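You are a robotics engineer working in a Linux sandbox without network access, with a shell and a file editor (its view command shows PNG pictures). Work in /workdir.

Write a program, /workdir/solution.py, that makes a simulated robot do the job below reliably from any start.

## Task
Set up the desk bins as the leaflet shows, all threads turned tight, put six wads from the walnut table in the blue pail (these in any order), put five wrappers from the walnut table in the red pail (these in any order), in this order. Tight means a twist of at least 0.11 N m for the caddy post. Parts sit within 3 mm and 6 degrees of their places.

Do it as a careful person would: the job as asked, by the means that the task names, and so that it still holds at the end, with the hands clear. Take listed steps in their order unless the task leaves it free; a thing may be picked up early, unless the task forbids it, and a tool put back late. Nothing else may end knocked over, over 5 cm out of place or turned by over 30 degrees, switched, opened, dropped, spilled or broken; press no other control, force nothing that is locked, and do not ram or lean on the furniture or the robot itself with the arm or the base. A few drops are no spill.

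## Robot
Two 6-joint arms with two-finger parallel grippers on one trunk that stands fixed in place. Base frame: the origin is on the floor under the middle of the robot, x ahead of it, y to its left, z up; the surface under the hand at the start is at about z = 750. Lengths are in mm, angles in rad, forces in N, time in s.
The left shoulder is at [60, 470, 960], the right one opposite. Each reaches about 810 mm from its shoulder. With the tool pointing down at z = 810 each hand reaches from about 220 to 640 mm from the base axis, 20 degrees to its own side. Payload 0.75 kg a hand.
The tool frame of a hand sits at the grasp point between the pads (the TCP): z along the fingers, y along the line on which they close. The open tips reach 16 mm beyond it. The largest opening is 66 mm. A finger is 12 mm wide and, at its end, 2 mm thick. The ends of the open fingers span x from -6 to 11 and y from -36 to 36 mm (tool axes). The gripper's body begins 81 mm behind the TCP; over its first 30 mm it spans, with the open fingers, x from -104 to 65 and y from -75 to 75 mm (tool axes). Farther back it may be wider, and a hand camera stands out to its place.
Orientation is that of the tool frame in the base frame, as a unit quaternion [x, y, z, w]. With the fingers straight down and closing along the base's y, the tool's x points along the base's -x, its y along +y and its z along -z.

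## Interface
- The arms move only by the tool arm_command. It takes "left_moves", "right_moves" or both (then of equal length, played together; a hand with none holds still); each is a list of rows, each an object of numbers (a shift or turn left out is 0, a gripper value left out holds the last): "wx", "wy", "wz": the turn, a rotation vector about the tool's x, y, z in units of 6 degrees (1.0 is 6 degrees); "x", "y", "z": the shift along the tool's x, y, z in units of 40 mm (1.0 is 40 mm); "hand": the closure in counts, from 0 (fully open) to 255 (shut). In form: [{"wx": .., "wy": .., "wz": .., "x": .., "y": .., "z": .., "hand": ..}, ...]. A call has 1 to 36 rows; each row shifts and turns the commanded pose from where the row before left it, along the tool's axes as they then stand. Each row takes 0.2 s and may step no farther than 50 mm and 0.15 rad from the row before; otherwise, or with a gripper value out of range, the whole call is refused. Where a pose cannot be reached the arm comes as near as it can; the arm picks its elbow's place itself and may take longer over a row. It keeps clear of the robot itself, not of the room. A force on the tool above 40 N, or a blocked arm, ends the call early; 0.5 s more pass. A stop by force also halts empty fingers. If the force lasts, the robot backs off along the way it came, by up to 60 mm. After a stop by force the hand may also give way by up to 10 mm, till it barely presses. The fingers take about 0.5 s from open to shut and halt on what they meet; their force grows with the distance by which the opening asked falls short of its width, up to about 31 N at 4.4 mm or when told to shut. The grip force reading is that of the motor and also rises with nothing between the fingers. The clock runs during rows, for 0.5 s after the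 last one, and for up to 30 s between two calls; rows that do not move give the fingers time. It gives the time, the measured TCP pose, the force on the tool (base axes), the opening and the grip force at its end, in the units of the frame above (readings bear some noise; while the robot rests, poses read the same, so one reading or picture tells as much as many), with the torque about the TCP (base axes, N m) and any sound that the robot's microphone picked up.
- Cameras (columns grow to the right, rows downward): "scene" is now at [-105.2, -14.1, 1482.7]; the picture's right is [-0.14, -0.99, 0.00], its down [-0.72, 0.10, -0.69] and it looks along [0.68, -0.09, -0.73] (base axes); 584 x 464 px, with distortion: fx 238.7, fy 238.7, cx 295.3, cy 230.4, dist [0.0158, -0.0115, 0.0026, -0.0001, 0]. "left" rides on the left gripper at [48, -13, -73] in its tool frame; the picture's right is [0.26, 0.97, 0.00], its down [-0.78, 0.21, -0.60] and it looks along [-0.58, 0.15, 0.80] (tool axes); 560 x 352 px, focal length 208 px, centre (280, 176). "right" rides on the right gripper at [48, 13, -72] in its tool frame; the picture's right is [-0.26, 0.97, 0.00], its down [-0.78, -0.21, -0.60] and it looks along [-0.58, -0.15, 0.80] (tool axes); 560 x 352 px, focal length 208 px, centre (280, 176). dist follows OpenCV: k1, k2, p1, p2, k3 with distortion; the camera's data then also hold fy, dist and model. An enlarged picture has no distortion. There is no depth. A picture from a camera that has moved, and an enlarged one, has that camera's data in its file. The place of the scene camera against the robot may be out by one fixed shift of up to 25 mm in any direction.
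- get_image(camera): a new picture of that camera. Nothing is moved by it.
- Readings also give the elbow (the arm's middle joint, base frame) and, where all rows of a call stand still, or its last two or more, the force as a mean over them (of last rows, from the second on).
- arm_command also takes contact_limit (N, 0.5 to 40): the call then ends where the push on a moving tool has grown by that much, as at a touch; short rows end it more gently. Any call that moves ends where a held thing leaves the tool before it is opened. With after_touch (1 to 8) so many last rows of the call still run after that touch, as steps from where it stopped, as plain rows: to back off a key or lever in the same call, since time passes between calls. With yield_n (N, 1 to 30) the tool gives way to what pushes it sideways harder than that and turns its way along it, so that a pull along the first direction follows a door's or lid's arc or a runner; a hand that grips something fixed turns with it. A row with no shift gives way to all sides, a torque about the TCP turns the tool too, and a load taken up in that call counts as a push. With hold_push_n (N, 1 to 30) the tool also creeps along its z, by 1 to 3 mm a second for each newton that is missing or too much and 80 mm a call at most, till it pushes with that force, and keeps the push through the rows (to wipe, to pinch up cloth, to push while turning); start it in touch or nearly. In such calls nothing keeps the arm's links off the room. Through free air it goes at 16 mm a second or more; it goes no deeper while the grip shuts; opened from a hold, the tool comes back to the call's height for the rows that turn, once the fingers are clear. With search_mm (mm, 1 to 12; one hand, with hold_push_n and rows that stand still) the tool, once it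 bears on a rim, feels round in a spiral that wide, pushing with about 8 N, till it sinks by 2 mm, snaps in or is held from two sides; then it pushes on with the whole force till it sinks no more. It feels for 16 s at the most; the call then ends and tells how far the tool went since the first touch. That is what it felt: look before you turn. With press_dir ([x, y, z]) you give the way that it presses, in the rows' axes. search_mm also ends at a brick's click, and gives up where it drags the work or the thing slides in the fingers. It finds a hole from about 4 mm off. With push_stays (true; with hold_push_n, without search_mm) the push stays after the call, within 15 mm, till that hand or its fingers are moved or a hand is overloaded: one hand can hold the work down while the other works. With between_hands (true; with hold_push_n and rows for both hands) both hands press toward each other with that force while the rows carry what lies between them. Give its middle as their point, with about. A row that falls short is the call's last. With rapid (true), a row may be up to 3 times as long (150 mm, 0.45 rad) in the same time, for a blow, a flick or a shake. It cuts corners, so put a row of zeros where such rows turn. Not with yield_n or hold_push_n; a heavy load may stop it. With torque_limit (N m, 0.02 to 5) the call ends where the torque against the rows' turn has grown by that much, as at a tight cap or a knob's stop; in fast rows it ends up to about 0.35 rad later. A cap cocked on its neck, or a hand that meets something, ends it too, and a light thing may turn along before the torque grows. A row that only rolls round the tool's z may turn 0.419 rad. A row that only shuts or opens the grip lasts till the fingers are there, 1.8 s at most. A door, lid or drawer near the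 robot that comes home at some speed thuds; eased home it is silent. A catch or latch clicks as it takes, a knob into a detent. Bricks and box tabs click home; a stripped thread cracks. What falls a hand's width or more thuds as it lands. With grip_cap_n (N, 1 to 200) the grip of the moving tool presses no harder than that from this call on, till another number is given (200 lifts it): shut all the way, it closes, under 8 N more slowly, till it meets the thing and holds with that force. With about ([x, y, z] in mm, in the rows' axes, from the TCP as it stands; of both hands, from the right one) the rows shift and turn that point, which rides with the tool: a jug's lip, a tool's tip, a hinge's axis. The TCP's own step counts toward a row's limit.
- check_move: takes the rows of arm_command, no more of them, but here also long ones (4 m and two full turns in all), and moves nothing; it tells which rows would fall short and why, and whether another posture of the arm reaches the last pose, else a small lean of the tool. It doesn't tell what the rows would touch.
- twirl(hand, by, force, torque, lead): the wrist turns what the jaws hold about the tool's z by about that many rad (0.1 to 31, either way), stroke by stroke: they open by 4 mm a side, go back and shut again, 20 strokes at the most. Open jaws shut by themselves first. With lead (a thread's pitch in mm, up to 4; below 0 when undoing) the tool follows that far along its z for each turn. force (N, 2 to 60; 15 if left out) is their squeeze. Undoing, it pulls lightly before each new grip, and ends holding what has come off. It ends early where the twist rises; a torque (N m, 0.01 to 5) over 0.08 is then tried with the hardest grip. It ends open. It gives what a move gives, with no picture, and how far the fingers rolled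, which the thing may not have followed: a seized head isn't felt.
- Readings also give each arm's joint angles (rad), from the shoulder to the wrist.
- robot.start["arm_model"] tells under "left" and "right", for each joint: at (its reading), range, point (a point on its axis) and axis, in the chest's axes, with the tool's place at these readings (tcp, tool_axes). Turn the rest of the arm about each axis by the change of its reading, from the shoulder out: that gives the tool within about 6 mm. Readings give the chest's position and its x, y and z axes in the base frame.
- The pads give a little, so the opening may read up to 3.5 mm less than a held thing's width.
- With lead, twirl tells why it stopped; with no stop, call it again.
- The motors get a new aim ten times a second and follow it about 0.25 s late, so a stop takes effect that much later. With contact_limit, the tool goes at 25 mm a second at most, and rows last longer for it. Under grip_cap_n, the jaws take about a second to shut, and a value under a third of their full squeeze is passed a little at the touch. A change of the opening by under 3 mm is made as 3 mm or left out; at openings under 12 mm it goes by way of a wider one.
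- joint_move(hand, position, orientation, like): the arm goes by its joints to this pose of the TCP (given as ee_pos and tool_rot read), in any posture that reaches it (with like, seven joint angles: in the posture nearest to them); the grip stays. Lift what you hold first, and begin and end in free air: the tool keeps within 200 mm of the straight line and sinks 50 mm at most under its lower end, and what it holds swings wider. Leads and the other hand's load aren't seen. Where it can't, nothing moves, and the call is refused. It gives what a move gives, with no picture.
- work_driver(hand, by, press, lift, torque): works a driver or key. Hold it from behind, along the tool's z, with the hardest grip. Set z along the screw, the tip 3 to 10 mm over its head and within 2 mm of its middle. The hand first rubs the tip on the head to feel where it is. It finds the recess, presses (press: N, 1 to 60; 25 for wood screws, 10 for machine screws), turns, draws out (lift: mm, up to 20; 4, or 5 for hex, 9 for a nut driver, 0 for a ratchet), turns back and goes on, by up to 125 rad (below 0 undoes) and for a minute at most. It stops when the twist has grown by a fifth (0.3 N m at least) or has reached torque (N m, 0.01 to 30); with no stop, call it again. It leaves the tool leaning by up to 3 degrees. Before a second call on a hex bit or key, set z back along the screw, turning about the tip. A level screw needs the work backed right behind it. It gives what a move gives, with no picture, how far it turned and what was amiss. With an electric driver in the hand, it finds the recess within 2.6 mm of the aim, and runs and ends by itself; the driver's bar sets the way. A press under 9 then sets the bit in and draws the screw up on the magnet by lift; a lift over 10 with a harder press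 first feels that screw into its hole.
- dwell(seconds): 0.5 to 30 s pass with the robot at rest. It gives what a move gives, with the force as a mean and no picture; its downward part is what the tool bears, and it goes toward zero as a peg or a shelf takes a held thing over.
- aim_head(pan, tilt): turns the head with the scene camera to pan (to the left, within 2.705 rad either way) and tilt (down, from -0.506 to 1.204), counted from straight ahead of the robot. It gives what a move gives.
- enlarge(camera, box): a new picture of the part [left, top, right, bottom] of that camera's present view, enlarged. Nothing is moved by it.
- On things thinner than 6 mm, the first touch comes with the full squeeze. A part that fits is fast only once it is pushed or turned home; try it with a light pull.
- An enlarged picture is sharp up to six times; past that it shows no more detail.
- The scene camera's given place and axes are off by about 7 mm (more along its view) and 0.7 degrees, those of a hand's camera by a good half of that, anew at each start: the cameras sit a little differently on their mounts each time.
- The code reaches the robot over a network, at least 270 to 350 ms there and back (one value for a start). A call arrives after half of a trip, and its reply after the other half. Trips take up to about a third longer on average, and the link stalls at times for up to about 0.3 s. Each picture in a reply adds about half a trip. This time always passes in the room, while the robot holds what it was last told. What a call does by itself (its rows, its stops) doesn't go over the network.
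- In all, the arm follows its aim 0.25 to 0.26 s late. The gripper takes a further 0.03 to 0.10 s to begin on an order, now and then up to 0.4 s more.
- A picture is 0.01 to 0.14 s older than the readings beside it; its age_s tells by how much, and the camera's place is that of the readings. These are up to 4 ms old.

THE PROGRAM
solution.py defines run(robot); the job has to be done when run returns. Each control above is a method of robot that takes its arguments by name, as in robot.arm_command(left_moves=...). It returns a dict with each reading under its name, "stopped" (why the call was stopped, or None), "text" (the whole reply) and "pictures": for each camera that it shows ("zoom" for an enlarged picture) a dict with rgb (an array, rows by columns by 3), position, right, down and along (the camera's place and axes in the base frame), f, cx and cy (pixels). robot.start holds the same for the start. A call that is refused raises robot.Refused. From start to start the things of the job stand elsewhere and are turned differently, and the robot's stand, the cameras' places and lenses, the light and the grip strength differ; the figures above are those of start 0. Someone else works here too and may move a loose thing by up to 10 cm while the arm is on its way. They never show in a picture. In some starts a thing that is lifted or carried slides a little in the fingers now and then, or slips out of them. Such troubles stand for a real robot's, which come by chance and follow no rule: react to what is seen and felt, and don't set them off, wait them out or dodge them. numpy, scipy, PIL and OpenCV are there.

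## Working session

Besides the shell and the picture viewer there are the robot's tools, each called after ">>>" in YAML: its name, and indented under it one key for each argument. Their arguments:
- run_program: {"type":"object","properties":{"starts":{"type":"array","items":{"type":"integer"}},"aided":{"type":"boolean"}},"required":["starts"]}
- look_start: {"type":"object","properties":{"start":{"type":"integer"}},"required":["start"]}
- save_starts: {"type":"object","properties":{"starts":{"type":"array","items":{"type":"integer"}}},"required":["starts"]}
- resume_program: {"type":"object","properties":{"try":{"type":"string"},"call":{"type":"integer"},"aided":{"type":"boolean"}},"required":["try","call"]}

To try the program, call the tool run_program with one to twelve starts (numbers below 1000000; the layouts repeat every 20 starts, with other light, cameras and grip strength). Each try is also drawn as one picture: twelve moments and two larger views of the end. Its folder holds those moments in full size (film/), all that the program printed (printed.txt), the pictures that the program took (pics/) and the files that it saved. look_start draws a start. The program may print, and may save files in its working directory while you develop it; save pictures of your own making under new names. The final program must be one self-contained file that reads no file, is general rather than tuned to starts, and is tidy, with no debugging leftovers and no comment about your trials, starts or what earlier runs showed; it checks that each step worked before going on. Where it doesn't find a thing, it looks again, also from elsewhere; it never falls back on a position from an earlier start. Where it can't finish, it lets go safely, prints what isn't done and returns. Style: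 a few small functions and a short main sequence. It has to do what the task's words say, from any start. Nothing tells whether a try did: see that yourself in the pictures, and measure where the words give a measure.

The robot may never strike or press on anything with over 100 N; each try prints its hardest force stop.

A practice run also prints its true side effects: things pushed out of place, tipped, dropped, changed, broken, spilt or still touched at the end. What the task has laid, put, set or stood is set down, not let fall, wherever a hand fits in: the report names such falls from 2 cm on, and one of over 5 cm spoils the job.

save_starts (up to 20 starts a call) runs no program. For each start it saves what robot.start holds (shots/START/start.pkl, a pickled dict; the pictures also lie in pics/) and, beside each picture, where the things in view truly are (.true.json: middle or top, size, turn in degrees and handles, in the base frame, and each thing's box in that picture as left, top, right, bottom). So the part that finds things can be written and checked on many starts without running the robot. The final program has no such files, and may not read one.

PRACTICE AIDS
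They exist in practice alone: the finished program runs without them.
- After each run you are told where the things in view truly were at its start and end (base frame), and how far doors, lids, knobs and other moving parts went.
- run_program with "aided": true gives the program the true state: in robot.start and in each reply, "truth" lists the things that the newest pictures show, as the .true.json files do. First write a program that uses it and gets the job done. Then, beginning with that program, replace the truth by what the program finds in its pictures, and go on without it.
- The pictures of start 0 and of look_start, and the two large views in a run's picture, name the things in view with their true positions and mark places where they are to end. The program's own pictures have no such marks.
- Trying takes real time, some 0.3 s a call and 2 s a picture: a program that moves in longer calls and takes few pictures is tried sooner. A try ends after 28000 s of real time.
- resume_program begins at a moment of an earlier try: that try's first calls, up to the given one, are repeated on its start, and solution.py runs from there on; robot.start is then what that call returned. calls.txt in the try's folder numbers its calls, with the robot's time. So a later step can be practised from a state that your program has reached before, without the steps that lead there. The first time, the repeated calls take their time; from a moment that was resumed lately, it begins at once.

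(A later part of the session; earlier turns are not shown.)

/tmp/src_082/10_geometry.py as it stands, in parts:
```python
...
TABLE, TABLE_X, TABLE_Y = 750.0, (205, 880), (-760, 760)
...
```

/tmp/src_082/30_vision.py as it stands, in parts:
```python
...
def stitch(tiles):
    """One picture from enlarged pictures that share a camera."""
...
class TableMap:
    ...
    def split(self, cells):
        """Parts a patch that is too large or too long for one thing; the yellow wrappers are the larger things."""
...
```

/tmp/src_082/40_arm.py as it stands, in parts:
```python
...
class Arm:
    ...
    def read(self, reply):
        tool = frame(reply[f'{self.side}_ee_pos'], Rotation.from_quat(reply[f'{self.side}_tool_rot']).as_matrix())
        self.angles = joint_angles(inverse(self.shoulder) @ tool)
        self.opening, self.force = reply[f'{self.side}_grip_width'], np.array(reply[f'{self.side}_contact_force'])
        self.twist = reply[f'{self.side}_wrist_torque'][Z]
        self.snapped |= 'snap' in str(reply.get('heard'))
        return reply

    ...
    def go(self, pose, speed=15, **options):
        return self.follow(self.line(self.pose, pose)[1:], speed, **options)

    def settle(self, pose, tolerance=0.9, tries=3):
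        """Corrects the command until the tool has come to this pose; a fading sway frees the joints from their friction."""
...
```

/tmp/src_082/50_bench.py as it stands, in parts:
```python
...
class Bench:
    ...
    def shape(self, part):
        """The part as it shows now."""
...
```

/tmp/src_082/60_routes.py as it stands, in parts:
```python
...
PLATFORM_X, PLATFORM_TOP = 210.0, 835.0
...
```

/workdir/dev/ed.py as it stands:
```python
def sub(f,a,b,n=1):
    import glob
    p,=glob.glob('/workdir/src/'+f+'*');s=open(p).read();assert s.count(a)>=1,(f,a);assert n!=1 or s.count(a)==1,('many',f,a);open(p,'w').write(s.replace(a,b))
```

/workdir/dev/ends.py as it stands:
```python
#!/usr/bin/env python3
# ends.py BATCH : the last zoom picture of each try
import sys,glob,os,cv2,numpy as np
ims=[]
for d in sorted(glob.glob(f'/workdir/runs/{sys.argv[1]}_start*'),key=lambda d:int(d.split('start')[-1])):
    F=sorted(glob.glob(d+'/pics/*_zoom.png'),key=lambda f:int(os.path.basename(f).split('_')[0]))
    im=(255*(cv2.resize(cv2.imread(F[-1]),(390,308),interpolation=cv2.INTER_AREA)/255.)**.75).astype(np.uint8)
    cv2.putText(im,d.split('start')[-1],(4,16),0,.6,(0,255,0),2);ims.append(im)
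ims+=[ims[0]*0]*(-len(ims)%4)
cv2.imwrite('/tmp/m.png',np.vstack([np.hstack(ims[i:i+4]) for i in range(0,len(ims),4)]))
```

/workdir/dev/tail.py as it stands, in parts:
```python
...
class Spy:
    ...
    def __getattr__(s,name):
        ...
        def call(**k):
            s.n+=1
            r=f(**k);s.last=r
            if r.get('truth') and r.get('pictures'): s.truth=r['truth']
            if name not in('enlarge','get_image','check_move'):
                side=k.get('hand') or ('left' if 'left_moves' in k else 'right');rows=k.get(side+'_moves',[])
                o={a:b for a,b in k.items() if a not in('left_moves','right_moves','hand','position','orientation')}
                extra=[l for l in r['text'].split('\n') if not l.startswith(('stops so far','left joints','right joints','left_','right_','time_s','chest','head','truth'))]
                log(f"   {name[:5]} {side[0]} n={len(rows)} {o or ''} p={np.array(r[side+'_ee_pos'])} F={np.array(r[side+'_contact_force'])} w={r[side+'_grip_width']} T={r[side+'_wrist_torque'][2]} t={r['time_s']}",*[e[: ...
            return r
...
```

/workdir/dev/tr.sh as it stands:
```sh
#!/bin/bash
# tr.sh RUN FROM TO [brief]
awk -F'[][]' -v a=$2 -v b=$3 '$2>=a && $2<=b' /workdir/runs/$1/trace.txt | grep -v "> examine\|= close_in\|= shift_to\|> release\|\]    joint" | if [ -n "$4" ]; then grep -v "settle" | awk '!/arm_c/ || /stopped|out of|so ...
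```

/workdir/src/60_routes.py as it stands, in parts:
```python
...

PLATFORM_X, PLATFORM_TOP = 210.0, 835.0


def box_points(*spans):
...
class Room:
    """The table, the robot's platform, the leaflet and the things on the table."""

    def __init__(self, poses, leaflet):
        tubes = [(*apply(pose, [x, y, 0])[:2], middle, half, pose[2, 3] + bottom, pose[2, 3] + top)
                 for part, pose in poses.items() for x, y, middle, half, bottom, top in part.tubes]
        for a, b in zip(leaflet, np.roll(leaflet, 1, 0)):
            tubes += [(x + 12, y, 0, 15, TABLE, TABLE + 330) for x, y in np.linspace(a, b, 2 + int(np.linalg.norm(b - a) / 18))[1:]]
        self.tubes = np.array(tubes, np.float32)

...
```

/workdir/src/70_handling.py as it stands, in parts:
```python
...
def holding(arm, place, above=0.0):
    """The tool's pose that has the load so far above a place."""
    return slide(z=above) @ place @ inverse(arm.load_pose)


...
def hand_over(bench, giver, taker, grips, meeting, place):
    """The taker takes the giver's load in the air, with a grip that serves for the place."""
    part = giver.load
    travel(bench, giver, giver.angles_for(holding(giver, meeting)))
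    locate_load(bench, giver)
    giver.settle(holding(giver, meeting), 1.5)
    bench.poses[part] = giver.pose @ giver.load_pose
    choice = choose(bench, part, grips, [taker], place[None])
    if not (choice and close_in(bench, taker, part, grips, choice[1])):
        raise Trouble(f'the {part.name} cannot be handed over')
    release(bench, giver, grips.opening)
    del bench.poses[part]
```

```bash
cd /workdir; dev/ends.py 086; W=200 dev/tr.sh 086_start133 560 578 | cut -c1-200; W=200 dev/tr.sh 086_start132 283 350 | grep -v "fit caddy\|trim" | cut -c1-190
```

```text
[560] fit caddy <[346.9 -1.6 750. ] y-93.2 t0.0> d [ 0.1 -0.1 0. 0. -0. 0. ] share 0.74 TRUE [345, 1, 765] y-93 t0
[561] fit red sign <[282.6 -78.1 758. ] y-93.6 t0.0> d [ 0.6 -0. 0. -0. 0. -0.4] share 1.00 TRUE [280, -75, 779] y-93 t0
[561] checkpoint put the red sign in 561
[561] STEP put the blue sign in
[561] > pick_for blue sign . right a(1, 4, 4)
[561] > close_in right blue sign . <[25. 0. 41.] y-0.0 t56.0>
[562] arm_c r n=1 p=[ 279.4 -519.5 1073.8] F=[-0.6 -0.2 -2. ] w=65.7 T=0.03 t=955.0
[563] arm_c r n=13 p=[ 382.1 -543.9 838.5] F=[ 0.1 -0.1 0.6] w=65.7 T=0.06 t=958.4
[565] fit blue sign <[ 409.3 -466.5 758. ] y-107.2 t0.0> d [-0.2 0.4 0. -0. 0. 0. ] share 1.00 TRUE [407, -463, 779] y-107 t0
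[565] fit blue sign <[ 407.5 -466.5 758. ] y-107.2 t0.0> d [-1.8 0. 0. 0. 0. -0. ] share 0.76 TRUE [407, -463, 779] y-107 t0
[565] = examine right blue sign -> True 0.0s
[566] arm_c r n=1 p=[ 382.9 -544.3 836.7] F=[-0.7 0.6 0.5] w=12.9 T=-0.06 t=960.7
[567] arm_c r n=3 p=[ 388.9 -513.3 812. ] F=[ 1.5 -0.3 2.4] w=12.9 T=0.12 t=962.2
[567] settle [-0.5 -1.3 -0.2 -0.3 0.2 0.2] -> [-0.5 -1.3 -0.2 -0.3 0.2 0.2] 0
[567] trim [0.0, 0.0] obs [0.56, 0.4]
[568] arm_c r n=4 {'contact_limit': 10} p=[ 396.6 -490. 795.4] F=[ 0.4 -0.4 2.6] w=12.9 T=0.13 t=964.1
[569] arm_c r n=1 {'grip_cap_n': 200} p=[ 396.9 -489.8 795.2] F=[ 0.7 -2. 2.7] w=3.0 T=0.06 t=965.4
[570] arm_c r n=4 p=[ 397.1 -490.7 808.9] F=[ 3.9 -1. -3.5] w=3.0 T=-0.07 t=967.0
[571] arm_c r n=3 p=[ 397.6 -490.9 831.2] F=[ 3.7 -1.6 -4.6] w=3.0 T=-0.11 t=968.5
[571] > hand_over right left . <[291. 1.5 971. ] y-93.2 t0.0> <[289.6 81.7 758. ] y-93.2 t0.0>
[572] arm_c r n=26 p=[ 286.3 -21.6 1012.6] F=[0.8 0.3 1.9] w=3.0 T=0.13 t=974.7
[574] fit blue sign <[290.4 -2.6 974.1] y-90.4 t2.9> d [-1.3 -2.2 -0.2 -2.9 -0.5 3. ] share 0.58 TRUE [289, 2, 989] y-93 t10
[574] fit blue sign <[297.2 -6.4 965.7] y-102.7 t20.5> d [ 5.3 -5.7 -8.3 -20.6 1.1 -8.9] share 0.84 TRUE [289, 2, 989] y-93 t10
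[574] fit blue sign <[291.8 -3.7 972.5] y-92.8 t9.2> d [ -0.6 -10.7 -7.6 -21.3 0.7 0.5] share 0.82 TRUE [289, 2, 989] y-93 t10
[574] fit blue sign <[297.2 -6.4 965.7] y-102.7 t20.5> d [ 5.8 3.1 -3.9 -8.7 -0.5 -8.8] share 0.85 TRUE [289, 2, 989] y-93 t10
[574] fit blue sign <[303.1 12.1 979.1] y-103.6 t34.0> d [ 10.3 -1.6 -9.3 8.5 -2.9 -11.2] share 0.34 TRUE [289, 2, 989] y-93 t10
[574] fit blue sign <[295.4 -13.8 968.8] y-102.4 t19.9> d [ 4.5 6.1 1.7 4.8 -2.4 -8.3] share 0.81 TRUE [289, 2, 989] y-93 t10
[575] ## trouble mount blue sign . : row 1 steps farther than a row can; nothing moved
[575] checkpoint trouble 575
[575] > recover
[576] arm_c r n=1 p=[ 286.2 -21.8 1011.4] F=[0.4 0.2 1.7] w=3.0 T=0.13 t=977.2
[577] arm_c r n=19 p=[ 279.8 -520.6 1079.2] F=[ 3.4 -1.2 0.7] w=3.0 T=0.02 t=981.9
[283] checkpoint set the caddy straight 283
[283] STEP snap the knob on
[283] > pick_for knob . left a(12, 4, 4)
[283] > close_in left knob . <[ 0. 0. 24.] y165.0 t10.0>
[284] arm_c l n=7 p=[301.7 469.8 840.4] F=[0.4 0.1 1.7] w=66.1 T=0.01 t=521.8
[285] fit knob <[285.4 470.8 750. ] y0.0 t0.0> d [-2.7 -2.1 0. 0. -0. 0. ] share 1.00 TRUE [285, 470, 767] y-160 t0
[285] = examine left knob -> True 0.0s
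[286] arm_c l n=1 p=[300.8 469.3 839.3] F=[1.3 0.4 1.8] w=62.1 T=0.03 t=523.3
[287] arm_c l n=3 p=[288.9 468.2 800.2] F=[0.8 1.2 1.6] w=62.1 T=0.02 t=524.7
[287] settle [-0.4 0. 0.1 -0.1 -0. -0.1] -> [-0.4 0. 0.1 -0.1 -0. -0.1] 0
[288] arm_c l n=4 {'contact_limit': 10} p=[284.8 468.7 772.8] F=[0. 0.5 2.4] w=62.1 T=0.02 t=526.7
[289] arm_c l n=1 {'grip_cap_n': 200} p=[283.7 468.9 771.7] F=[-0.7 -0.7 0.7] w=0.0 T=0.03 t=528.1
[289] weigh [0.0, 0.0] -> [0.57, 0.24]
[290] arm_c l n=1 p=[283.6 468.8 771.7] F=[-0.8 0.1 1.4] w=0.0 T=-0.03 t=529.2
[291] arm_c l n=1 p=[283.4 468.7 771.7] F=[-1.9 1.1 0.7] w=61.8 T=-0.02 t=530.6
[292] arm_c l n=4 p=[289.1 466.4 813.3] F=[-0.2 -0.3 -4. ] w=61.8 T=-0.04 t=532.2
[292] ! close_in the fingers missed the knob
[292] ! pick_for the fingers missed the knob
[292] ## trouble mount knob . : the fingers missed the knob
[292] checkpoint trouble 292
[292] > recover
[293] arm_c l n=8 p=[ 281. 519.3 1071.9] F=[ 0.8 -0.4 -2.7] w=61.8 T=0.02 t=534.7
[298] > pick_for knob . left a(12, 4, 4)
[298] > close_in left knob . <[ 0. 0. 24.] y-15.0 t10.0>
[299] arm_c l n=1 p=[ 280.2 519.8 1073.7] F=[ 0.8 0.7 -1.3] w=65.8 T=0.01 t=540.1
[300] arm_c l n=22 p=[249.1 509.3 838.2] F=[ 0.2 -0.2 2.4] w=65.8 T=0.03 t=545.3
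[301] fit knob <[231.9 509. 750. ] y-0.0 t0.0> d [-3.1 -3. 0. 0. 0. -0. ] share 1.00 TRUE [231, 509, 767] y-174 t0
[301] = examine left knob -> True 0.0s
[302] arm_c l n=1 p=[248.7 509.3 837.8] F=[ 0. -0.7 1.9] w=61.8 T=-0.01 t=547.3
[303] arm_c l n=3 p=[238.5 507.7 805.8] F=[ 2.3 -0.6 2.2] w=61.8 T=0.05 t=548.8 left hand out of reach, approached as far as the arm can: row 3 (row 3: the arm would meet the robot's body; s
[304] arm_c l n=11 p=[238.3 507.7 805.7] F=[ 0.8 -0.5 1.6] w=61.8 T=0.02 t=549.8 left hand out of reach, approached as far as the arm can: row 1 (row 1: the arm would meet the robot's body; 
[304] settle [ 2.7 0.7 6.2 -0.3 0.1 -0.4] -> [ 2.5 0.7 6.1 -0.3 0.1 -0.4] 1
[305] arm_c l n=5 {'contact_limit': 10} p=[237.4 507.5 804.8] F=[0.5 0.5 2.5] w=61.8 T=0.0 t=550.8 left hand out of reach, approached as far as the arm can: row 1 (row 1: the arm would meet 
[306] arm_c l n=3 p=[239.9 505.2 834.9] F=[-0.4 0.9 -3.2] w=61.8 T=-0.04 t=552.2
[306] ! close_in the fingers met something on their way to the knob
[306] ! pick_for the fingers met something on their way to the knob
[306] ## trouble mount knob . : the fingers met something on their way to the knob
[306] checkpoint trouble 306
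[306] > recover
[307] arm_c l n=22 p=[ 280.2 518.3 1074.3] F=[ 0. 0.1 -2.3] w=61.8 T=-0.01 t=557.5
[313] fit blue sign <[814.2 -85.2 758. ] y-43.1 t0.0> d [ 0.7 -7.7 0. 0. 0. -15.7] share 0.25 TRUE [444, -241, 779] y-83 t0
[313] > pick_for knob . left a(12, 4, 4)
[313] > close_in left knob . <[ 0. 0. 24.] y-30.0 t10.0>
[314] arm_c l n=1 p=[ 280. 519.5 1075.1] F=[ 0.5 -0.3 -1.3] w=65.8 T=0.01 t=563.2
[315] arm_c l n=20 p=[247.1 506.1 838.3] F=[ 0.6 -0.2 2.6] w=65.8 T=-0.03 t=568.1
[316] fit knob <[232. 509. 750.] y0.0 t0.0> d [-3. -3. 0. 0. 0. 0.] share 1.00 TRUE [231, 509, 767] y-174 t0
[316] = examine left knob -> True 0.0s
[317] arm_c l n=1 p=[245.9 505.7 837.4] F=[1.4 0. 0.9] w=61.8 T=-0.02 t=569.6
[318] arm_c l n=3 p=[236.1 504.4 799.4] F=[0.7 0.1 2.8] w=61.8 T=0.05 t=571.0
[318] settle [ 0.8 -0.6 -0.4 -0.1 0.2 0.2] -> [ 0.8 -0.6 -0.4 -0.1 0.2 0.2] 0
[319] arm_c l n=4 {'contact_limit': 10} p=[235.4 504.6 796.5] F=[ 0.6 -0.9 2.7] w=61.8 T=0.03 t=572.0 left hand out of reach, approached as far as the arm can: row 1 (row 1: the arm would me
[320] arm_c l n=4 p=[238.3 502. 833.4] F=[-1.1 1.1 -4. ] w=61.8 T=-0.05 t=573.6
[320] ! close_in the fingers met something on their way to the knob
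[320] ! pick_for the fingers met something on their way to the knob
[320] ## trouble mount knob . : the fingers met something on their way to the knob
[320] checkpoint trouble 320
[320] > recover
[321] arm_c l n=20 p=[ 277.3 520.9 1072.8] F=[ 0.5 0.1 -2.3] w=61.8 T=0.04 t=578.5
[327] fit blue sign <[814. -85. 758.] y-42.9 t0.0> d [ 4.1 -9.8 0. 0. 0. -14.7] share 0.25 TRUE [444, -241, 779] y-83 t0
[327] > pick_for knob . left a(12, 4, 4)
[327] > close_in left knob . <[ 0. 0. 24.] y-30.0 t10.0>
[328] arm_c l n=1 p=[ 278.4 519.7 1074.6] F=[-1.7 -0.4 -1.6] w=65.8 T=0.03 t=584.2
[329] arm_c l n=20 p=[247.5 506. 838.5] F=[0.7 0.2 1.6] w=65.8 T=-0.02 t=589.0
[330] fit knob <[231.7 508.9 750. ] y0.0 t0.0> d [-3.4 -3.2 0. 0. 0. 0. ] share 1.00 TRUE [231, 509, 767] y-174 t0
[330] = examine left knob -> True 0.0s
[331] arm_c l n=1 p=[246.6 505.9 837.9] F=[ 0. -0.9 0.6] w=61.8 T=-0.03 t=590.5
[332] arm_c l n=3 p=[235.1 504.9 800. ] F=[1.7 0. 2.1] w=61.8 T=0.01 t=591.9
[332] settle [ 0. -0.1 0.2 -0.2 0.2 -0.1] -> [ 0. -0.1 0.2 -0.2 0.2 -0.1] 0
[333] arm_c l n=4 {'contact_limit': 10} p=[234.3 505.1 797.2] F=[ 1.3 -0.4 1.9] w=61.8 T=0.04 t=592.9 left hand out of reach, approached as far as the arm can: row 1 (row 1: the arm would me
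[334] arm_c l n=4 p=[239.5 501.4 835.1] F=[ 0.3 1. -3.5] w=61.8 T=-0.01 t=594.8
[334] ! close_in the fingers met something on their way to the knob
[334] ! pick_for the fingers met something on their way to the knob
[334] ## trouble mount knob . : the fingers met something on their way to the knob
[334] checkpoint trouble 334
[334] > recover
[335] arm_c l n=20 p=[ 279.7 518.6 1073.3] F=[ 0.3 -0.1 -2.4] w=61.8 T=0.02 t=599.6
[341] fit blue sign <[814.6 -84.3 758. ] y-41.1 t0.0> d [ -1.6 -6. -0. 0. 0. -13.8] share 0.24 TRUE [444, -241, 779] y-83 t0
[341] > pick_for knob . left a(12, 4, 4)
[341] > close_in left knob . <[ 0. 0. 24.] y165.0 t30.0>
[342] arm_c l n=1 p=[ 279.4 519.2 1074.6] F=[-0.3 -0.5 -1.3] w=65.8 T=-0.02 t=605.3
[343] arm_c l n=7 p=[268.3 502.9 828.5] F=[1.3 0.5 2.1] w=65.8 T=0.04 t=607.5
[344] fit knob <[232.1 509.3 750. ] y-0.0 t0.0> d [-2.9 -2.6 0. 0. 0. -0. ] share 1.00 TRUE [231, 509, 767] y-174 t0
[344] = examine left knob -> True 0.0s
[345] arm_c l n=1 p=[267.9 503.2 827.6] F=[0.1 0.2 1.4] w=61.8 T=0.06 t=609.0
[346] arm_c l n=3 p=[243.4 503.6 792.7] F=[ 0.7 -0.6 1.7] w=61.8 T=0.0 t=610.4
[346] settle [-0.4 -0.1 -0.9 0. 0. -0. ] -> [-0.4 -0.1 -0.9 0. 0. -0. ] 0
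[347] arm_c l n=4 {'contact_limit': 10} p=[230.1 506.3 768.3] F=[1.5 0.1 1.4] w=61.8 T=0.01 t=612.3
[348] arm_c l n=1 {'grip_cap_n': 200} p=[229.7 506.3 768.1] F=[1.3 0.5 4.4] w=36.8 T=0.05 t=614.0
[349] arm_c l n=4 p=[230.8 506.1 783. ] F=[ 2.1 -0.4 -3.1] w=36.8 T=-0.05 t=615.7
[349] > put_in left <[361.4 -3.9 906. ] y-152.3 t0.0> 12
[350] arm_c l n=29 p=[353.3 -10.6 957.2] F=[ 0.5 -1.2 2.8] w=36.8 T=0.05 t=622.5
```

View /tmp/m.png

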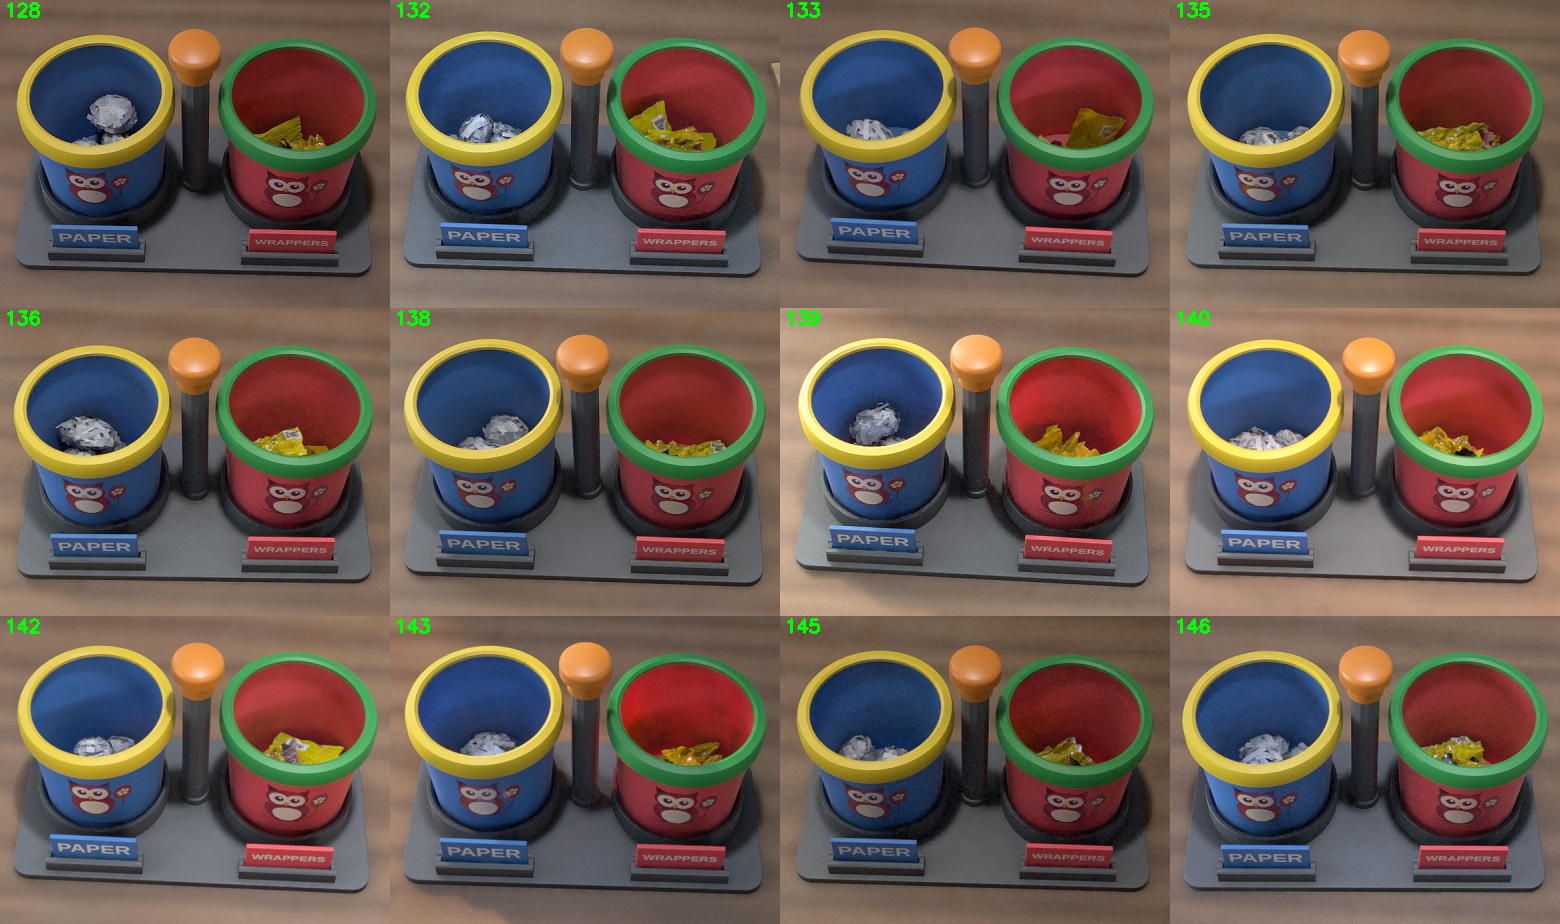

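```bash
cd /workdir; grep -H "robot's body" runs/0[78]*_start*/trace.txt | awk -F: '{print $1, $0}' | sed -E 's/runs\/([0-9]+_start[0-9]+)\/trace.txt runs[^:]*:/\1 /' | cut -c1-110 | awk '{k=$1; if (c[k]++<3) print}'; cat dev/ends.py; W=200 dev/tr.sh 086_start142 345 392 | grep -v "fit caddy\|trim" | cut -c1-210 | head -50
```

```text
079_start103 [1473]    arm_c r n=4 {'contact_limit': 20} p=[ 256.7 -375.1  782.3] F=[-1.8 -1.1  8.8] w=19.2 T=
079_start107 [809]    arm_c r n=16  p=[ 190.7 -526.   909.6] F=[ 2.9 -1.4  1. ] w=65.5 T=0.02 t=1361.8 right h
086_start132 [303]    arm_c l n=3  p=[238.5 507.7 805.8] F=[ 2.3 -0.6  2.2] w=61.8 T=0.05 t=548.8 left hand ou
086_start132 [304]    arm_c l n=11  p=[238.3 507.7 805.7] F=[ 0.8 -0.5  1.6] w=61.8 T=0.02 t=549.8 left hand o
086_start132 [305]    arm_c l n=5 {'contact_limit': 10} p=[237.4 507.5 804.8] F=[0.5 0.5 2.5] w=61.8 T=0.0 t=5
#!/usr/bin/env python3
# ends.py BATCH : the last zoom picture of each try
import sys,glob,os,cv2,numpy as np
ims=[]
for d in sorted(glob.glob(f'/workdir/runs/{sys.argv[1]}_start*'),key=lambda d:int(d.split('start')[-1])):
    F=sorted(glob.glob(d+'/pics/*_zoom.png'),key=lambda f:int(os.path.basename(f).split('_')[0]))
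    im=(255*(cv2.resize(cv2.imread(F[-1]),(390,308),interpolation=cv2.INTER_AREA)/255.)**.75).astype(np.uint8)
    cv2.putText(im,d.split('start')[-1],(4,16),0,.6,(0,255,0),2);ims.append(im)
ims+=[ims[0]*0]*(-len(ims)%4)
cv2.imwrite('/tmp/m.png',np.vstack([np.hstack(ims[i:i+4]) for i in range(0,len(ims),4)]))
[348] fit blue sign <[ 464.5 -559.1 758. ] y-84.8 t0.0> d [-0.3 0.5 -0. 0. 0. -0.1] share 1.00 TRUE [451, -562, 779] y-86 t0
[349] fit knob <[370.2 -2.2 906. ] y-92.3 t0.0> d [ 2.5 -0.1 0. -0. 0. -0. ] share 1.00 TRUE [362, -5, 923] y-85 t0
[349] checkpoint snap the knob on 349
[349] STEP put the blue pail in
[349] > sight_owl blue pail
[350] fit blue pail <[646.6 84.4 750. ] y0.0 t0.0> d [ 0.6 -0.2 -0. 0. 0. 0. ] share 0.89 TRUE [643, 78, 810] y6 t0
[350] = sight_owl blue pail -> False 0.0s
[350] > pick_for blue pail . left a(12, 4, 4)
[350] > close_in left blue pail . <[ 56.3 -2. 114.1] y92.5 t30.3>
[351] arm_c l n=1 p=[ 280.4 519.4 1076.5] F=[ 0.5 -0.4 -0.1] w=65.6 T=0.06 t=601.2
[352] arm_c l n=15 p=[612.7 145.1 921.9] F=[-6.9 4.3 -0.5] w=65.6 T=0.02 t=605.0
[353] fit blue pail <[647.7 83.7 750. ] y90.0 t0.0> d [ 1.1 -0.7 -0. -0. -0. -0. ] share 1.00 TRUE [643, 78, 810] y6 t0
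[353] = examine left blue pail -> True 0.0s
[354] arm_c l n=1 p=[614.2 144.5 922.8] F=[-3.2 1.7 -0.5] w=29.7 T=0.06 t=606.7
[355] arm_c l n=4 p=[634.6 140.4 886.4] F=[-8.4 4.5 -0.2] w=29.7 T=-0.03 t=608.3
[356] arm_c l n=11 p=[634.9 137.7 890.6] F=[-1.2 1.2 -1.2] w=29.7 T=-0.03 t=611.3
[357] arm_c l n=11 p=[634.7 139. 886. ] F=[ 0.2 -0.1 -0.1] w=29.7 T=0.05 t=614.3
[357] settle [-0.1 1.6 1.4 0. -0. -0.1] -> [-0. 0.2 1. -0.2 -0. 0.1] 2
[358] arm_c l n=5 {'contact_limit': 10} p=[638.7 141.6 858.5] F=[10.1 -6.8 -1.4] w=29.7 T=0.06 t=616.3 stopped in row 4 (left hand): the force on the tool changed by as much as was asked
[359] arm_c l n=5 p=[614.9 142.1 922. ] F=[ 8.9 -7.3 -0.4] w=29.7 T=0.04 t=618.0
[359] ! close_in the fingers met something on their way to the blue pail
[359] ! pick_for the fingers met something on their way to the blue pail
[359] ## trouble mount blue pail . : the fingers met something on their way to the blue pail
[359] checkpoint trouble 359
[359] > recover
[360] arm_c l n=15 p=[ 278.9 519.6 1085.1] F=[ 2.4 -0.1 1.9] w=29.7 T=0.0 t=621.9
[366] fit blue sign <[ 464.5 -559.1 758. ] y-84.8 t0.0> d [-0.3 0.5 -0. 0. 0. -0.1] share 1.00 TRUE [451, -562, 779] y-86 t0
[366] > sight_owl blue pail
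[367] fit blue pail <[646.6 84.4 750. ] y0.0 t0.0> d [ 0.6 -0.2 -0. 0. 0. 0. ] share 0.89 TRUE [643, 78, 810] y6 t0
[367] = sight_owl blue pail -> False 0.0s
[367] > pick_for blue pail . left a(12, 4, 4)
[367] > close_in left blue pail . <[ 56.1 2. 111.9] y-87.5 t30.3>
[368] arm_c l n=1 p=[ 279.1 519.5 1079.5] F=[ 0.8 -0.4 1.8] w=65.6 T=0.01 t=628.3
[369] arm_c l n=24 p=[610.2 142.8 919.3] F=[-7.3 4.1 -0.7] w=65.6 T=-0.01 t=634.0
[370] fit blue pail <[648.9 83.5 750. ] y90.0 t0.0> d [ 2.3 -0.8 0. 0. 0. -0. ] share 0.99 TRUE [643, 78, 810] y6 t0
[370] = examine left blue pail -> True 0.0s
[371] arm_c l n=1 p=[611.8 142.4 919.9] F=[-7. 4.7 -0.4] w=29.7 T=-0.07 t=635.7
[372] arm_c l n=4 p=[629.2 139.8 881.5] F=[-7.3 4.3 0.8] w=29.7 T=0.01 t=637.3
[373] arm_c l n=11 p=[630.6 138.1 881.4] F=[ 2.9 -2.1 -0.3] w=29.7 T=0.0 t=640.4
[373] settle [-2.8 1.1 -1.3 0.1 0.1 0.1] -> [-1.4 -0.5 -1.3 -0.1 0.1 -0.3] 1
[374] arm_c l n=5 {'contact_limit': 10} p=[639.8 140.7 855.7] F=[ 1.1 -0.7 -1.5] w=29.7 T=-0.01 t=642.6 stopped in row 5 (left hand): the force on the tool changed by as much as was asked
[375] arm_c l n=5 p=[613. 141.5 920.1] F=[ 9.3 -5.9 -0.5] w=29.7 T=0.05 t=644.4
[375] ! close_in the fingers met something on their way to the blue pail
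[375] ! pick_for the fingers met something on their way to the blue pail
[375] ## trouble mount blue pail . : the fingers met something on their way to the blue pail
[375] checkpoint trouble 375
[375] > recover
[376] arm_c l n=24 p=[ 281.7 523.1 1085.8] F=[ 3. -0.1 1.5] w=29.7 T=0.05 t=650.0
[382] fit blue sign <[ 464.5 -559.1 758. ] y-84.8 t0.0> d [-0.3 0.5 -0. 0. 0. -0.1] share 1.00 TRUE [451, -562, 779] y-86 t0
[382] > sight_owl blue pail
```

```bash
cd /workdir; W=200 dev/tr.sh 086_start142 896 960 | grep -v "fit caddy\|trim\|settle" | cut -c1-190; W=200 dev/tr.sh 086_start132 820 829 | cut -c1-190;  W=200 dev/tr.sh 086_start138 836 846 | cut -c1-190
```

```text
[896] arm_c r n=1 {'grip_cap_n': 12} p=[ 398.5 -447.3 766.1] F=[-3.4 0. 14. ] w=38.9 T=0.01 t=1469.3
[896] weigh [0.18, 0.19] -> [-0.13, -0.07]
[897] arm_c r n=1 p=[ 399. -447.3 766.5] F=[ 0.3 -0.8 -0.2] w=38.6 T=-0.02 t=1470.8
[898] arm_c r n=1 {'grip_cap_n': 20} p=[ 398.8 -447.4 766.6] F=[-1.6 -1. -1.5] w=38.3 T=-0.05 t=1471.8
[899] arm_c r n=4 p=[ 399.4 -448.3 781.8] F=[ 0.1 -0.9 -4.2] w=38.3 T=0.01 t=1473.4
[899] > put_in_pail right red pail
[899] > way_into right red pail 48.30
[899] = way_into right red pail 48.30 -> (a(18, 6),<[364. -82.1 882. ] y-83.1 t0.0>,.) 0.4s
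[900] arm_c r n=13 p=[ 457.3 -377.9 846.8] F=[-2.4 -1.4 1.2] w=8.1 T=-0.01 t=1475.7 stopped in row 4 (right hand): the held thing left the tool
[901] arm_c r n=1 p=[ 457.3 -377.9 846.8] F=[-0.6 0.9 -0.4] w=24.0 T=0.04 t=1476.9
[902] arm_c r n=4 p=[ 457. -378. 889.9] F=[ 0. 0. -2.9] w=24.0 T=0.01 t=1478.5
[902] ! put_in_pail the wrapper has slipped out of the fingers
[902] ## trouble bin_piece wrapper red pail : the wrapper has slipped out of the fingers
[902] checkpoint trouble 902
[902] > recover
[903] arm_c r n=9 p=[ 282.5 -518.5 1081.1] F=[ 3.4 -0.9 2.1] w=24.0 T=0.03 t=1481.2
[908] > close_in right wrapper . <[ 0. 0. 18.5] y30.0 t0.0>
[909] arm_c r n=1 p=[ 280.1 -520. 1078.4] F=[ 1.1 -0.4 2. ] w=65.9 T=-0.03 t=1486.0
[910] arm_c r n=8 p=[ 387.3 -412.6 839.5] F=[1.6 0.1 2.7] w=65.9 T=-0.06 t=1488.4
[911] = examine right wrapper -> False 0.1s
[911] > close_in right wrapper . <[ 0. 0. 18.5] y-170.0 t0.0>
[912] arm_c r n=19 p=[ 392.1 -395.4 834.1] F=[-3.3 -0.8 0.4] w=65.9 T=0.03 t=1493.5
[913] = examine right wrapper -> False 0.1s
[913] > close_in right wrapper . <[ 5. 0. 18.5] y-170.0 t0.0>
[914] arm_c r n=4 p=[ 378.7 -412.4 832. ] F=[ 3.8 0.8 -0.3] w=65.9 T=-0.02 t=1495.6
[915] = examine right wrapper -> False 0.0s
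[915] > close_in right wrapper . <[-5. 0. 18.5] y-10.0 t0.0>
[916] arm_c r n=26 p=[ 391.7 -386.9 834.2] F=[-2.8 -1.7 -0.2] w=65.9 T=-0.05 t=1502.1
[917] = examine right wrapper -> False 0.1s
[917] > close_in right wrapper . <[-5. 0. 18.5] y0.0 t0.0>
[918] arm_c r n=6 p=[ 388.2 -408.8 830.9] F=[ 3.7 0.2 -1.2] w=65.9 T=0.02 t=1504.6
[919] = examine right wrapper -> False 0.1s
[919] > close_in right wrapper . <[ 0. 0. 18.5] y180.0 t0.0>
[920] arm_c r n=19 p=[ 391.8 -397.9 834.4] F=[-3.9 -1.4 0.6] w=65.9 T=0.02 t=1509.7
[921] = examine right wrapper -> False 0.1s
[921] > close_in right wrapper . <[-5. 0. 18.5] y0.0 t0.0>
[922] arm_c r n=20 p=[ 386.1 -408.9 830.9] F=[ 5. 0.5 -1. ] w=65.9 T=0.04 t=1515.0
[923] = examine right wrapper -> False 0.1s
[923] > close_in right wrapper . <[ 0. 0. 18.5] y180.0 t0.0>
[924] arm_c r n=20 p=[ 391.8 -396.3 834.7] F=[-4.3 -0.7 -0.4] w=65.9 T=0.02 t=1520.3
[925] = examine right wrapper -> False 0.1s
[925] ## trouble bin_piece wrapper red pail : the wrapper could not be taken
[925] checkpoint trouble 925
[925] > recover
[926] arm_c r n=16 p=[ 279.6 -520. 1074.5] F=[ 1.4 -1.2 -3.3] w=65.9 T=0.0 t=1524.9
[931] > close_in right wrapper . <[ 0. 0. 18.5] y30.0 t0.0>
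[932] arm_c r n=8 p=[ 384.9 -412.6 839.6] F=[0.6 0.3 2.7] w=65.9 T=-0.03 t=1530.8
[933] = examine right wrapper -> False 0.1s
[933] > close_in right wrapper . <[ 0. 0. 18.5] y30.0 t0.0>
[934] arm_c r n=7 p=[ 390.7 -396.7 835.4] F=[-2. -0.5 -0.4] w=65.9 T=0.05 t=1533.5
[935] = examine right wrapper -> True 0.1s
[936] arm_c r n=4 p=[ 391.6 -386.8 797.8] F=[0.8 0.6 2.9] w=65.9 T=-0.05 t=1535.6
[937] arm_c r n=5 {'contact_limit': 10} p=[ 391.5 -386.2 769.1] F=[-3.3 -0.8 3.1] w=65.9 T=-0.04 t=1537.7
[938] arm_c r n=1 p=[ 392.2 -386.2 768. ] F=[-2.6 -1.6 3.8] w=65.9 T=-0.05 t=1538.7
[939] arm_c r n=1 p=[ 392.8 -386.3 766.1] F=[-4. -1.5 6.2] w=65.6 T=-0.06 t=1539.6
[940] arm_c r n=1 {'grip_cap_n': 12} p=[ 392.1 -386. 766. ] F=[-8.7 -1.9 14.5] w=31.6 T=0.0 t=1545.4
[940] weigh [0.0, 0.0] -> [0.06, 0.37]
[941] arm_c r n=1 p=[ 392.1 -386. 766.2] F=[-0.6 0.7 -0.2] w=22.1 T=-0.07 t=1546.5
[942] arm_c r n=1 {'grip_cap_n': 20} p=[ 391.7 -385.7 766.2] F=[ 0.3 -0.3 -0.2] w=0.0 T=0.04 t=1547.4
[942] weigh [0.06, 0.37] -> [0.09, 0.39]
[943] arm_c r n=1 p=[ 391.6 -385.7 766.2] F=[ 2.6 -0.7 0.6] w=0.0 T=0.02 t=1548.4
[944] arm_c r n=1 p=[ 384.4 -385.7 767. ] F=[-8.8 -1.6 12.3] w=63.7 T=-0.01 t=1549.8
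[945] arm_c r n=4 p=[ 382.8 -387.3 809. ] F=[-0.1 -0.7 -2.5] w=65.6 T=0.04 t=1551.5
[945] ! close_in the fingers missed the wrapper
[945] ## trouble bin_piece wrapper red pail : the fingers missed the wrapper
[945] checkpoint trouble 945
[945] > recover
[946] arm_c r n=13 p=[ 277.8 -517.1 1072.8] F=[ 0.1 0.7 -3.4] w=65.6 T=0.0 t=1554.9
[951] > close_in right wrapper . <[ 0. 0. 18.5] y-160.0 t0.0>
[952] arm_c r n=20 p=[ 387.4 -348.4 839.8] F=[ 0.6 -0.1 2.1] w=65.6 T=0.01 t=1563.3
[953] = examine right wrapper -> True 0.1s
[954] arm_c r n=4 p=[ 388.2 -351.6 797.4] F=[0.5 0.4 1.7] w=65.6 T=-0.07 t=1565.3
[955] arm_c r n=4 {'contact_limit': 10} p=[ 389. -349.9 769. ] F=[0.7 0.2 2.2] w=65.6 T=0.0 t=1567.2
[956] arm_c r n=1 p=[ 388.8 -349.7 767.3] F=[ 0. -0.7 2. ] w=65.6 T=0.02 t=1568.2
[957] arm_c r n=1 p=[ 388.9 -349.8 766.3] F=[-0.8 -0.4 4.7] w=65.6 T=-0.01 t=1569.2
[958] arm_c r n=1 p=[ 389.1 -349.7 766.2] F=[-2.5 -0.6 11.6] w=65.9 T=-0.03 t=1570.3
[959] arm_c r n=1 {'grip_cap_n': 12} p=[ 388.7 -351.5 766.3] F=[-6.7 -3.6 16. ] w=44.8 T=0.0 t=1576.1
[959] weigh [0.0, 0.0] -> [0.29, 0.24]
[960] arm_c r n=1 p=[ 388.2 -351.7 766. ] F=[ 0. -0.3 1.2] w=36.7 T=-0.06 t=1577.1
[820] arm_c l n=1 p=[367.9 522. 766.8] F=[-1.1 1. 11.3] w=66.1 T=-0.05 t=1384.7
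[821] arm_c l n=1 {'grip_cap_n': 12} p=[366.3 520.7 766.5] F=[-4.5 -0.4 18.1] w=44.1 T=-0.01 t=1390.5
[821] weigh [-0.05, 0.13] -> [-0.02, 0.18]
[822] arm_c l n=1 p=[366.7 520.6 766.9] F=[0.1 0.5 0.6] w=39.7 T=0.01 t=1391.6
[823] arm_c l n=1 {'grip_cap_n': 20} p=[366.7 520.6 767.2] F=[-1.3 0. 4.2] w=38.9 T=-0.08 t=1392.6
[824] arm_c l n=4 p=[370.6 520.4 776.8] F=[-1.3 -0.3 12.6] w=27.5 T=-0.02 t=1394.2 stopped in row 4 (left hand): the force on the tool passed its limit at 40 N (the readings are from after t
[825] arm_c l n=3 {'contact_limit': 8} p=[372.7 519.7 779.2] F=[-2.5 -2.5 11.3] w=22.3 T=-0.01 t=1395.6 stopped in row 3 (left hand): the force on the tool changed by as much as was asked
[825] weigh [-0.02, 0.18] -> [-0.69, 0.04]
[826] arm_c l n=1 p=[374.4 517.6 783.5] F=[-3.8 -2.9 9.7] w=10.1 T=-0.04 t=1396.6
[827] arm_c l n=1 p=[377.9 522.4 785.7] F=[0.2 0. 6.7] w=65.5 T=-0.02 t=1398.0
[828] arm_c l n=5 p=[376.8 522.3 832.8] F=[-0.3 0. -3. ] w=65.5 T=0.01 t=1399.8
[828] ## trouble bin_piece wrapper red pail : the wrapper did not come up
[828] checkpoint trouble 828
[828] > recover
[829] arm_c l n=16 p=[ 281.1 519.6 1076.6] F=[ 0.8 -0.3 -2.5] w=65.5 T=0.02 t=1403.8
[836] arm_c r n=4 {'contact_limit': 10} p=[ 332.4 -506.6 767.4] F=[0.9 0.3 2.3] w=65.5 T=0.0 t=1424.1
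[837] arm_c r n=1 p=[ 332.4 -506.5 766.1] F=[-0.4 -0.3 9.5] w=65.8 T=0.02 t=1425.2
[838] arm_c r n=1 {'grip_cap_n': 12} p=[ 329.9 -508.1 765.9] F=[-5.6 -1.9 19.3] w=58.9 T=-0.04 t=1431.5
[838] weigh [0.0, 0.0] -> [-0.13, 0.2]
[839] arm_c r n=1 p=[ 329.5 -508.2 766.1] F=[ 2.5 -0.6 -1.4] w=45.8 T=-0.01 t=1433.2
[840] arm_c r n=1 {'grip_cap_n': 20} p=[ 329.8 -508. 766.3] F=[ 0.6 -0.4 2.4] w=38.6 T=0.04 t=1434.3
[841] arm_c r n=4 p=[ 332.3 -509.1 774.9] F=[-0.7 -0.8 6.5] w=31.7 T=0.02 t=1435.8 stopped in row 4 (right hand): the force on the tool passed its limit at 40 N (the readings are from after 
[842] arm_c r n=3 {'contact_limit': 8} p=[ 331.9 -509. 775.1] F=[-1. -0.1 3.9] w=31.7 T=-0.03 t=1437.2 stopped in row 3 (right hand): the force on the tool changed by as much as was asked
[842] weigh [-0.13, 0.2] -> [-0.33, 0.17]
[843] arm_c r n=1 p=[ 330.4 -508.6 775.8] F=[-1.4 1.8 4.7] w=30.8 T=0.0 t=1438.4
[844] arm_c r n=1 p=[ 330.6 -509.4 776.8] F=[-0.8 0.9 -0.2] w=66.0 T=0.03 t=1439.6
[845] arm_c r n=4 p=[ 331.6 -509.4 822.8] F=[-0.6 0.1 -3. ] w=66.0 T=0.02 t=1441.3
[845] ## trouble bin_piece wrapper red pail : the wrapper did not come up
[845] checkpoint trouble 845
[845] > recover
[846] arm_c r n=14 p=[ 284.5 -519.7 1077.3] F=[-0.2 0.7 -2.6] w=66.0 T=0.02 t=1444.9
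```

```bash
cd /workdir; cat > /tmp/e.py <<'EOF'
exec(open('dev/ed.py').read())
sub('70','''    giver.settle(holding(giver, meeting), 1.5)
''','''    giver.go(holding(giver, meeting))
    giver.settle(holding(giver, meeting), 1.5)
''')
sub('60','''PLATFORM_X, PLATFORM_TOP = 210.0, 835.0
''','''PLATFORM_X, PLATFORM_TOP = 210.0, 835.0
SHOULDERS = [(60, y, 0, 58, TABLE, 1040) for y in (-470, 470)]
''')
sub('60','''    """The table, the robot's platform, the leaflet and the things on the table."""''','''    """The table, the robot's platform and shoulders, the leaflet and the things on the table."""''')
sub('60','np.array(tubes, np.float32)','np.array(tubes + SHOULDERS, np.float32)')
EOF
python3 /tmp/e.py; ls runs/086_start128/film | tail -5; python3 -c "
import cv2,glob
for f in sorted(glob.glob('runs/086_start128/film/*'))[-4:]: print(f,cv2.imread(f).shape if f.endswith('png') or f.endswith('jpg') else '')
print(cv2.imread('runs/086_start128/film.png').shape)"; grep -n "def pics" -A12 dev/mksight.py
```

```text
07_769s.png
08_954s.png
09_1116s.png
10_1379s.png
11_1538s.png
runs/086_start128/film/08_954s.png (400, 640, 3)
runs/086_start128/film/09_1116s.png (400, 640, 3)
runs/086_start128/film/10_1379s.png (400, 640, 3)
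runs/086_start128/film/11_1538s.png (400, 640, 3)
(1000, 1280, 3)
4:def pics(run):
5-    calls=[int(l.split()[0]) for l in open(f'runs/{run}/calls.txt') if 'enlarge' in l]
6-    P=sorted(glob.glob(f'runs/{run}/pics/*_zoom.png'),key=lambda f:int(os.path.basename(f).split('_')[0]))
7-    out={}
8-    for c,f in zip(calls[len(calls)-len(P):],P):
9-        j=json.load(open(f[:-4]+'.json'));j['rgb']=cv2.imread(f)[:,:,::-1].copy();out[c]=j
10-    return out
11-if __name__=='__main__':
12-  D=[]
13-  for run,st in (('023_start0',198),('023_start4',322),('023_start2',50),('015_start0',49),('013_start4',None),('012_start7',None)):
14-    fs=glob.glob(f'runs/{run}/state*.pkl')
15-    if not fs: continue
16-    d=Up(open(f'runs/{run}/state{st}.pkl' if st else fs[0],'rb')).load();P=pics(run)
```

```bash
cd /workdir; cat > dev/tables.py <<'EOF'
#!/usr/bin/env python3
# tables.py BATCH [first last] : the last overview of each try
import sys,glob,os,cv2,json,numpy as np
exec(''.join(open(f).read() for f in sorted(glob.glob('/workdir/src/[123]0*.py'))))
ims=[]
D=sorted(glob.glob(f'/workdir/runs/{sys.argv[1]}_start*'),key=lambda d:int(d.split('start')[-1]))
for d in D[slice(*map(int,sys.argv[2:4]))] if len(sys.argv)>2 else D:
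    F=sorted(glob.glob(d+'/pics/*_zoom.png'),key=lambda f:int(os.path.basename(f).split('_')[0]))
    J=[json.load(open(f[:-4]+'.json')) for f in F[-40:]];F=F[-40:]
    k=max(i for i in range(len(J)-2) if J[i]['position'][2]>1400 and all(abs(J[i+q]['f']-J[i]['f'])<1 and J[i+q]['cx']<J[i+q-1]['cx']-100 for q in (1,2)))
    im=stitch([dict(J[i],rgb=cv2.imread(F[i])) for i in range(k,k+3)])['rgb']
    im=(255*(cv2.resize(im,(800,int(800*im.shape[0]/im.shape[1])),interpolation=cv2.INTER_AREA)/255.)**.75).astype(np.uint8)
    im=np.pad(im,((0,max(0,300-len(im))),(0,0),(0,0)))[:300]
    cv2.putText(im,d.split('start')[-1],(4,16),0,.6,(0,255,0),2);ims.append(im)
ims+=[ims[0]*0]*(-len(ims)%2)
cv2.imwrite('/tmp/m.png',np.vstack([np.hstack(ims[i:i+2]) for i in range(0,len(ims),2)]))
EOF
chmod +x dev/tables.py; dev/tables.py 086
```

```text
Traceback (most recent call last):
  File "/workdir/dev/tables.py", line 10, in <module>
    k=max(i for i in range(len(J)-2) if J[i]['position'][2]>1400 and all(abs(J[i+q]['f']-J[i]['f'])<1 and J[i+q]['cx']<J[i+q-1]['cx']-100 for q in (1,2)))
ValueError: max() iterable argument is empty
```

View /tmp/m.png

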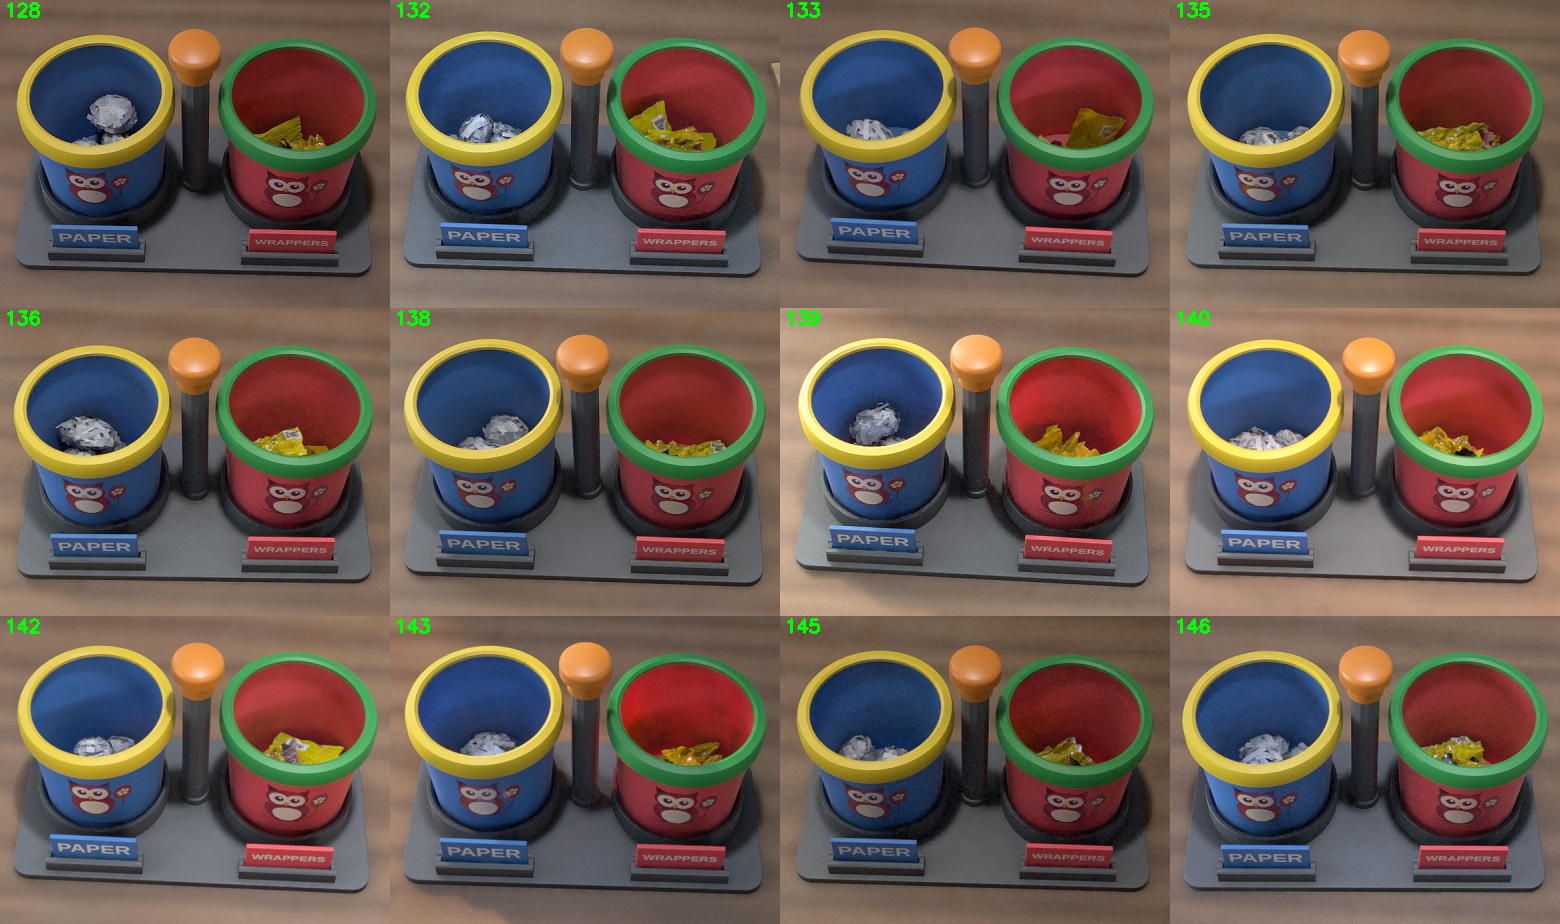

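```bash
cd /workdir; python3 - <<'EOF'
s=open('dev/tables.py').read()
s=s.replace("all(abs(J[i+q]['f']-J[i]['f'])<1 and J[i+q]['cx']<J[i+q-1]['cx']-100 for q in (1,2))","all(J[i+q]['position'][2]>1400 and J[i+q]['f']<900 and J[i+q]['cx']<J[i+q-1]['cx']-200 for q in (1,2)) and J[i]['f']<900")
open('dev/tables.py','w').write(s)
EOF
dev/tables.py 086 && python3 -c "
import cv2;print(cv2.imread('/tmp/m.png').shape)" || python3 - <<'EOF'
import glob,os,json
F=sorted(glob.glob('/workdir/runs/086_start128/pics/*_zoom.png'),key=lambda f:int(os.path.basename(f).split('_')[0]))
for f in F[-12:]:
    j=json.load(open(f[:-4]+'.json'));print(j['position'],j['f'],j['cx'],j['cy'])
EOF
```

```text
(1800, 1600, 3)
```

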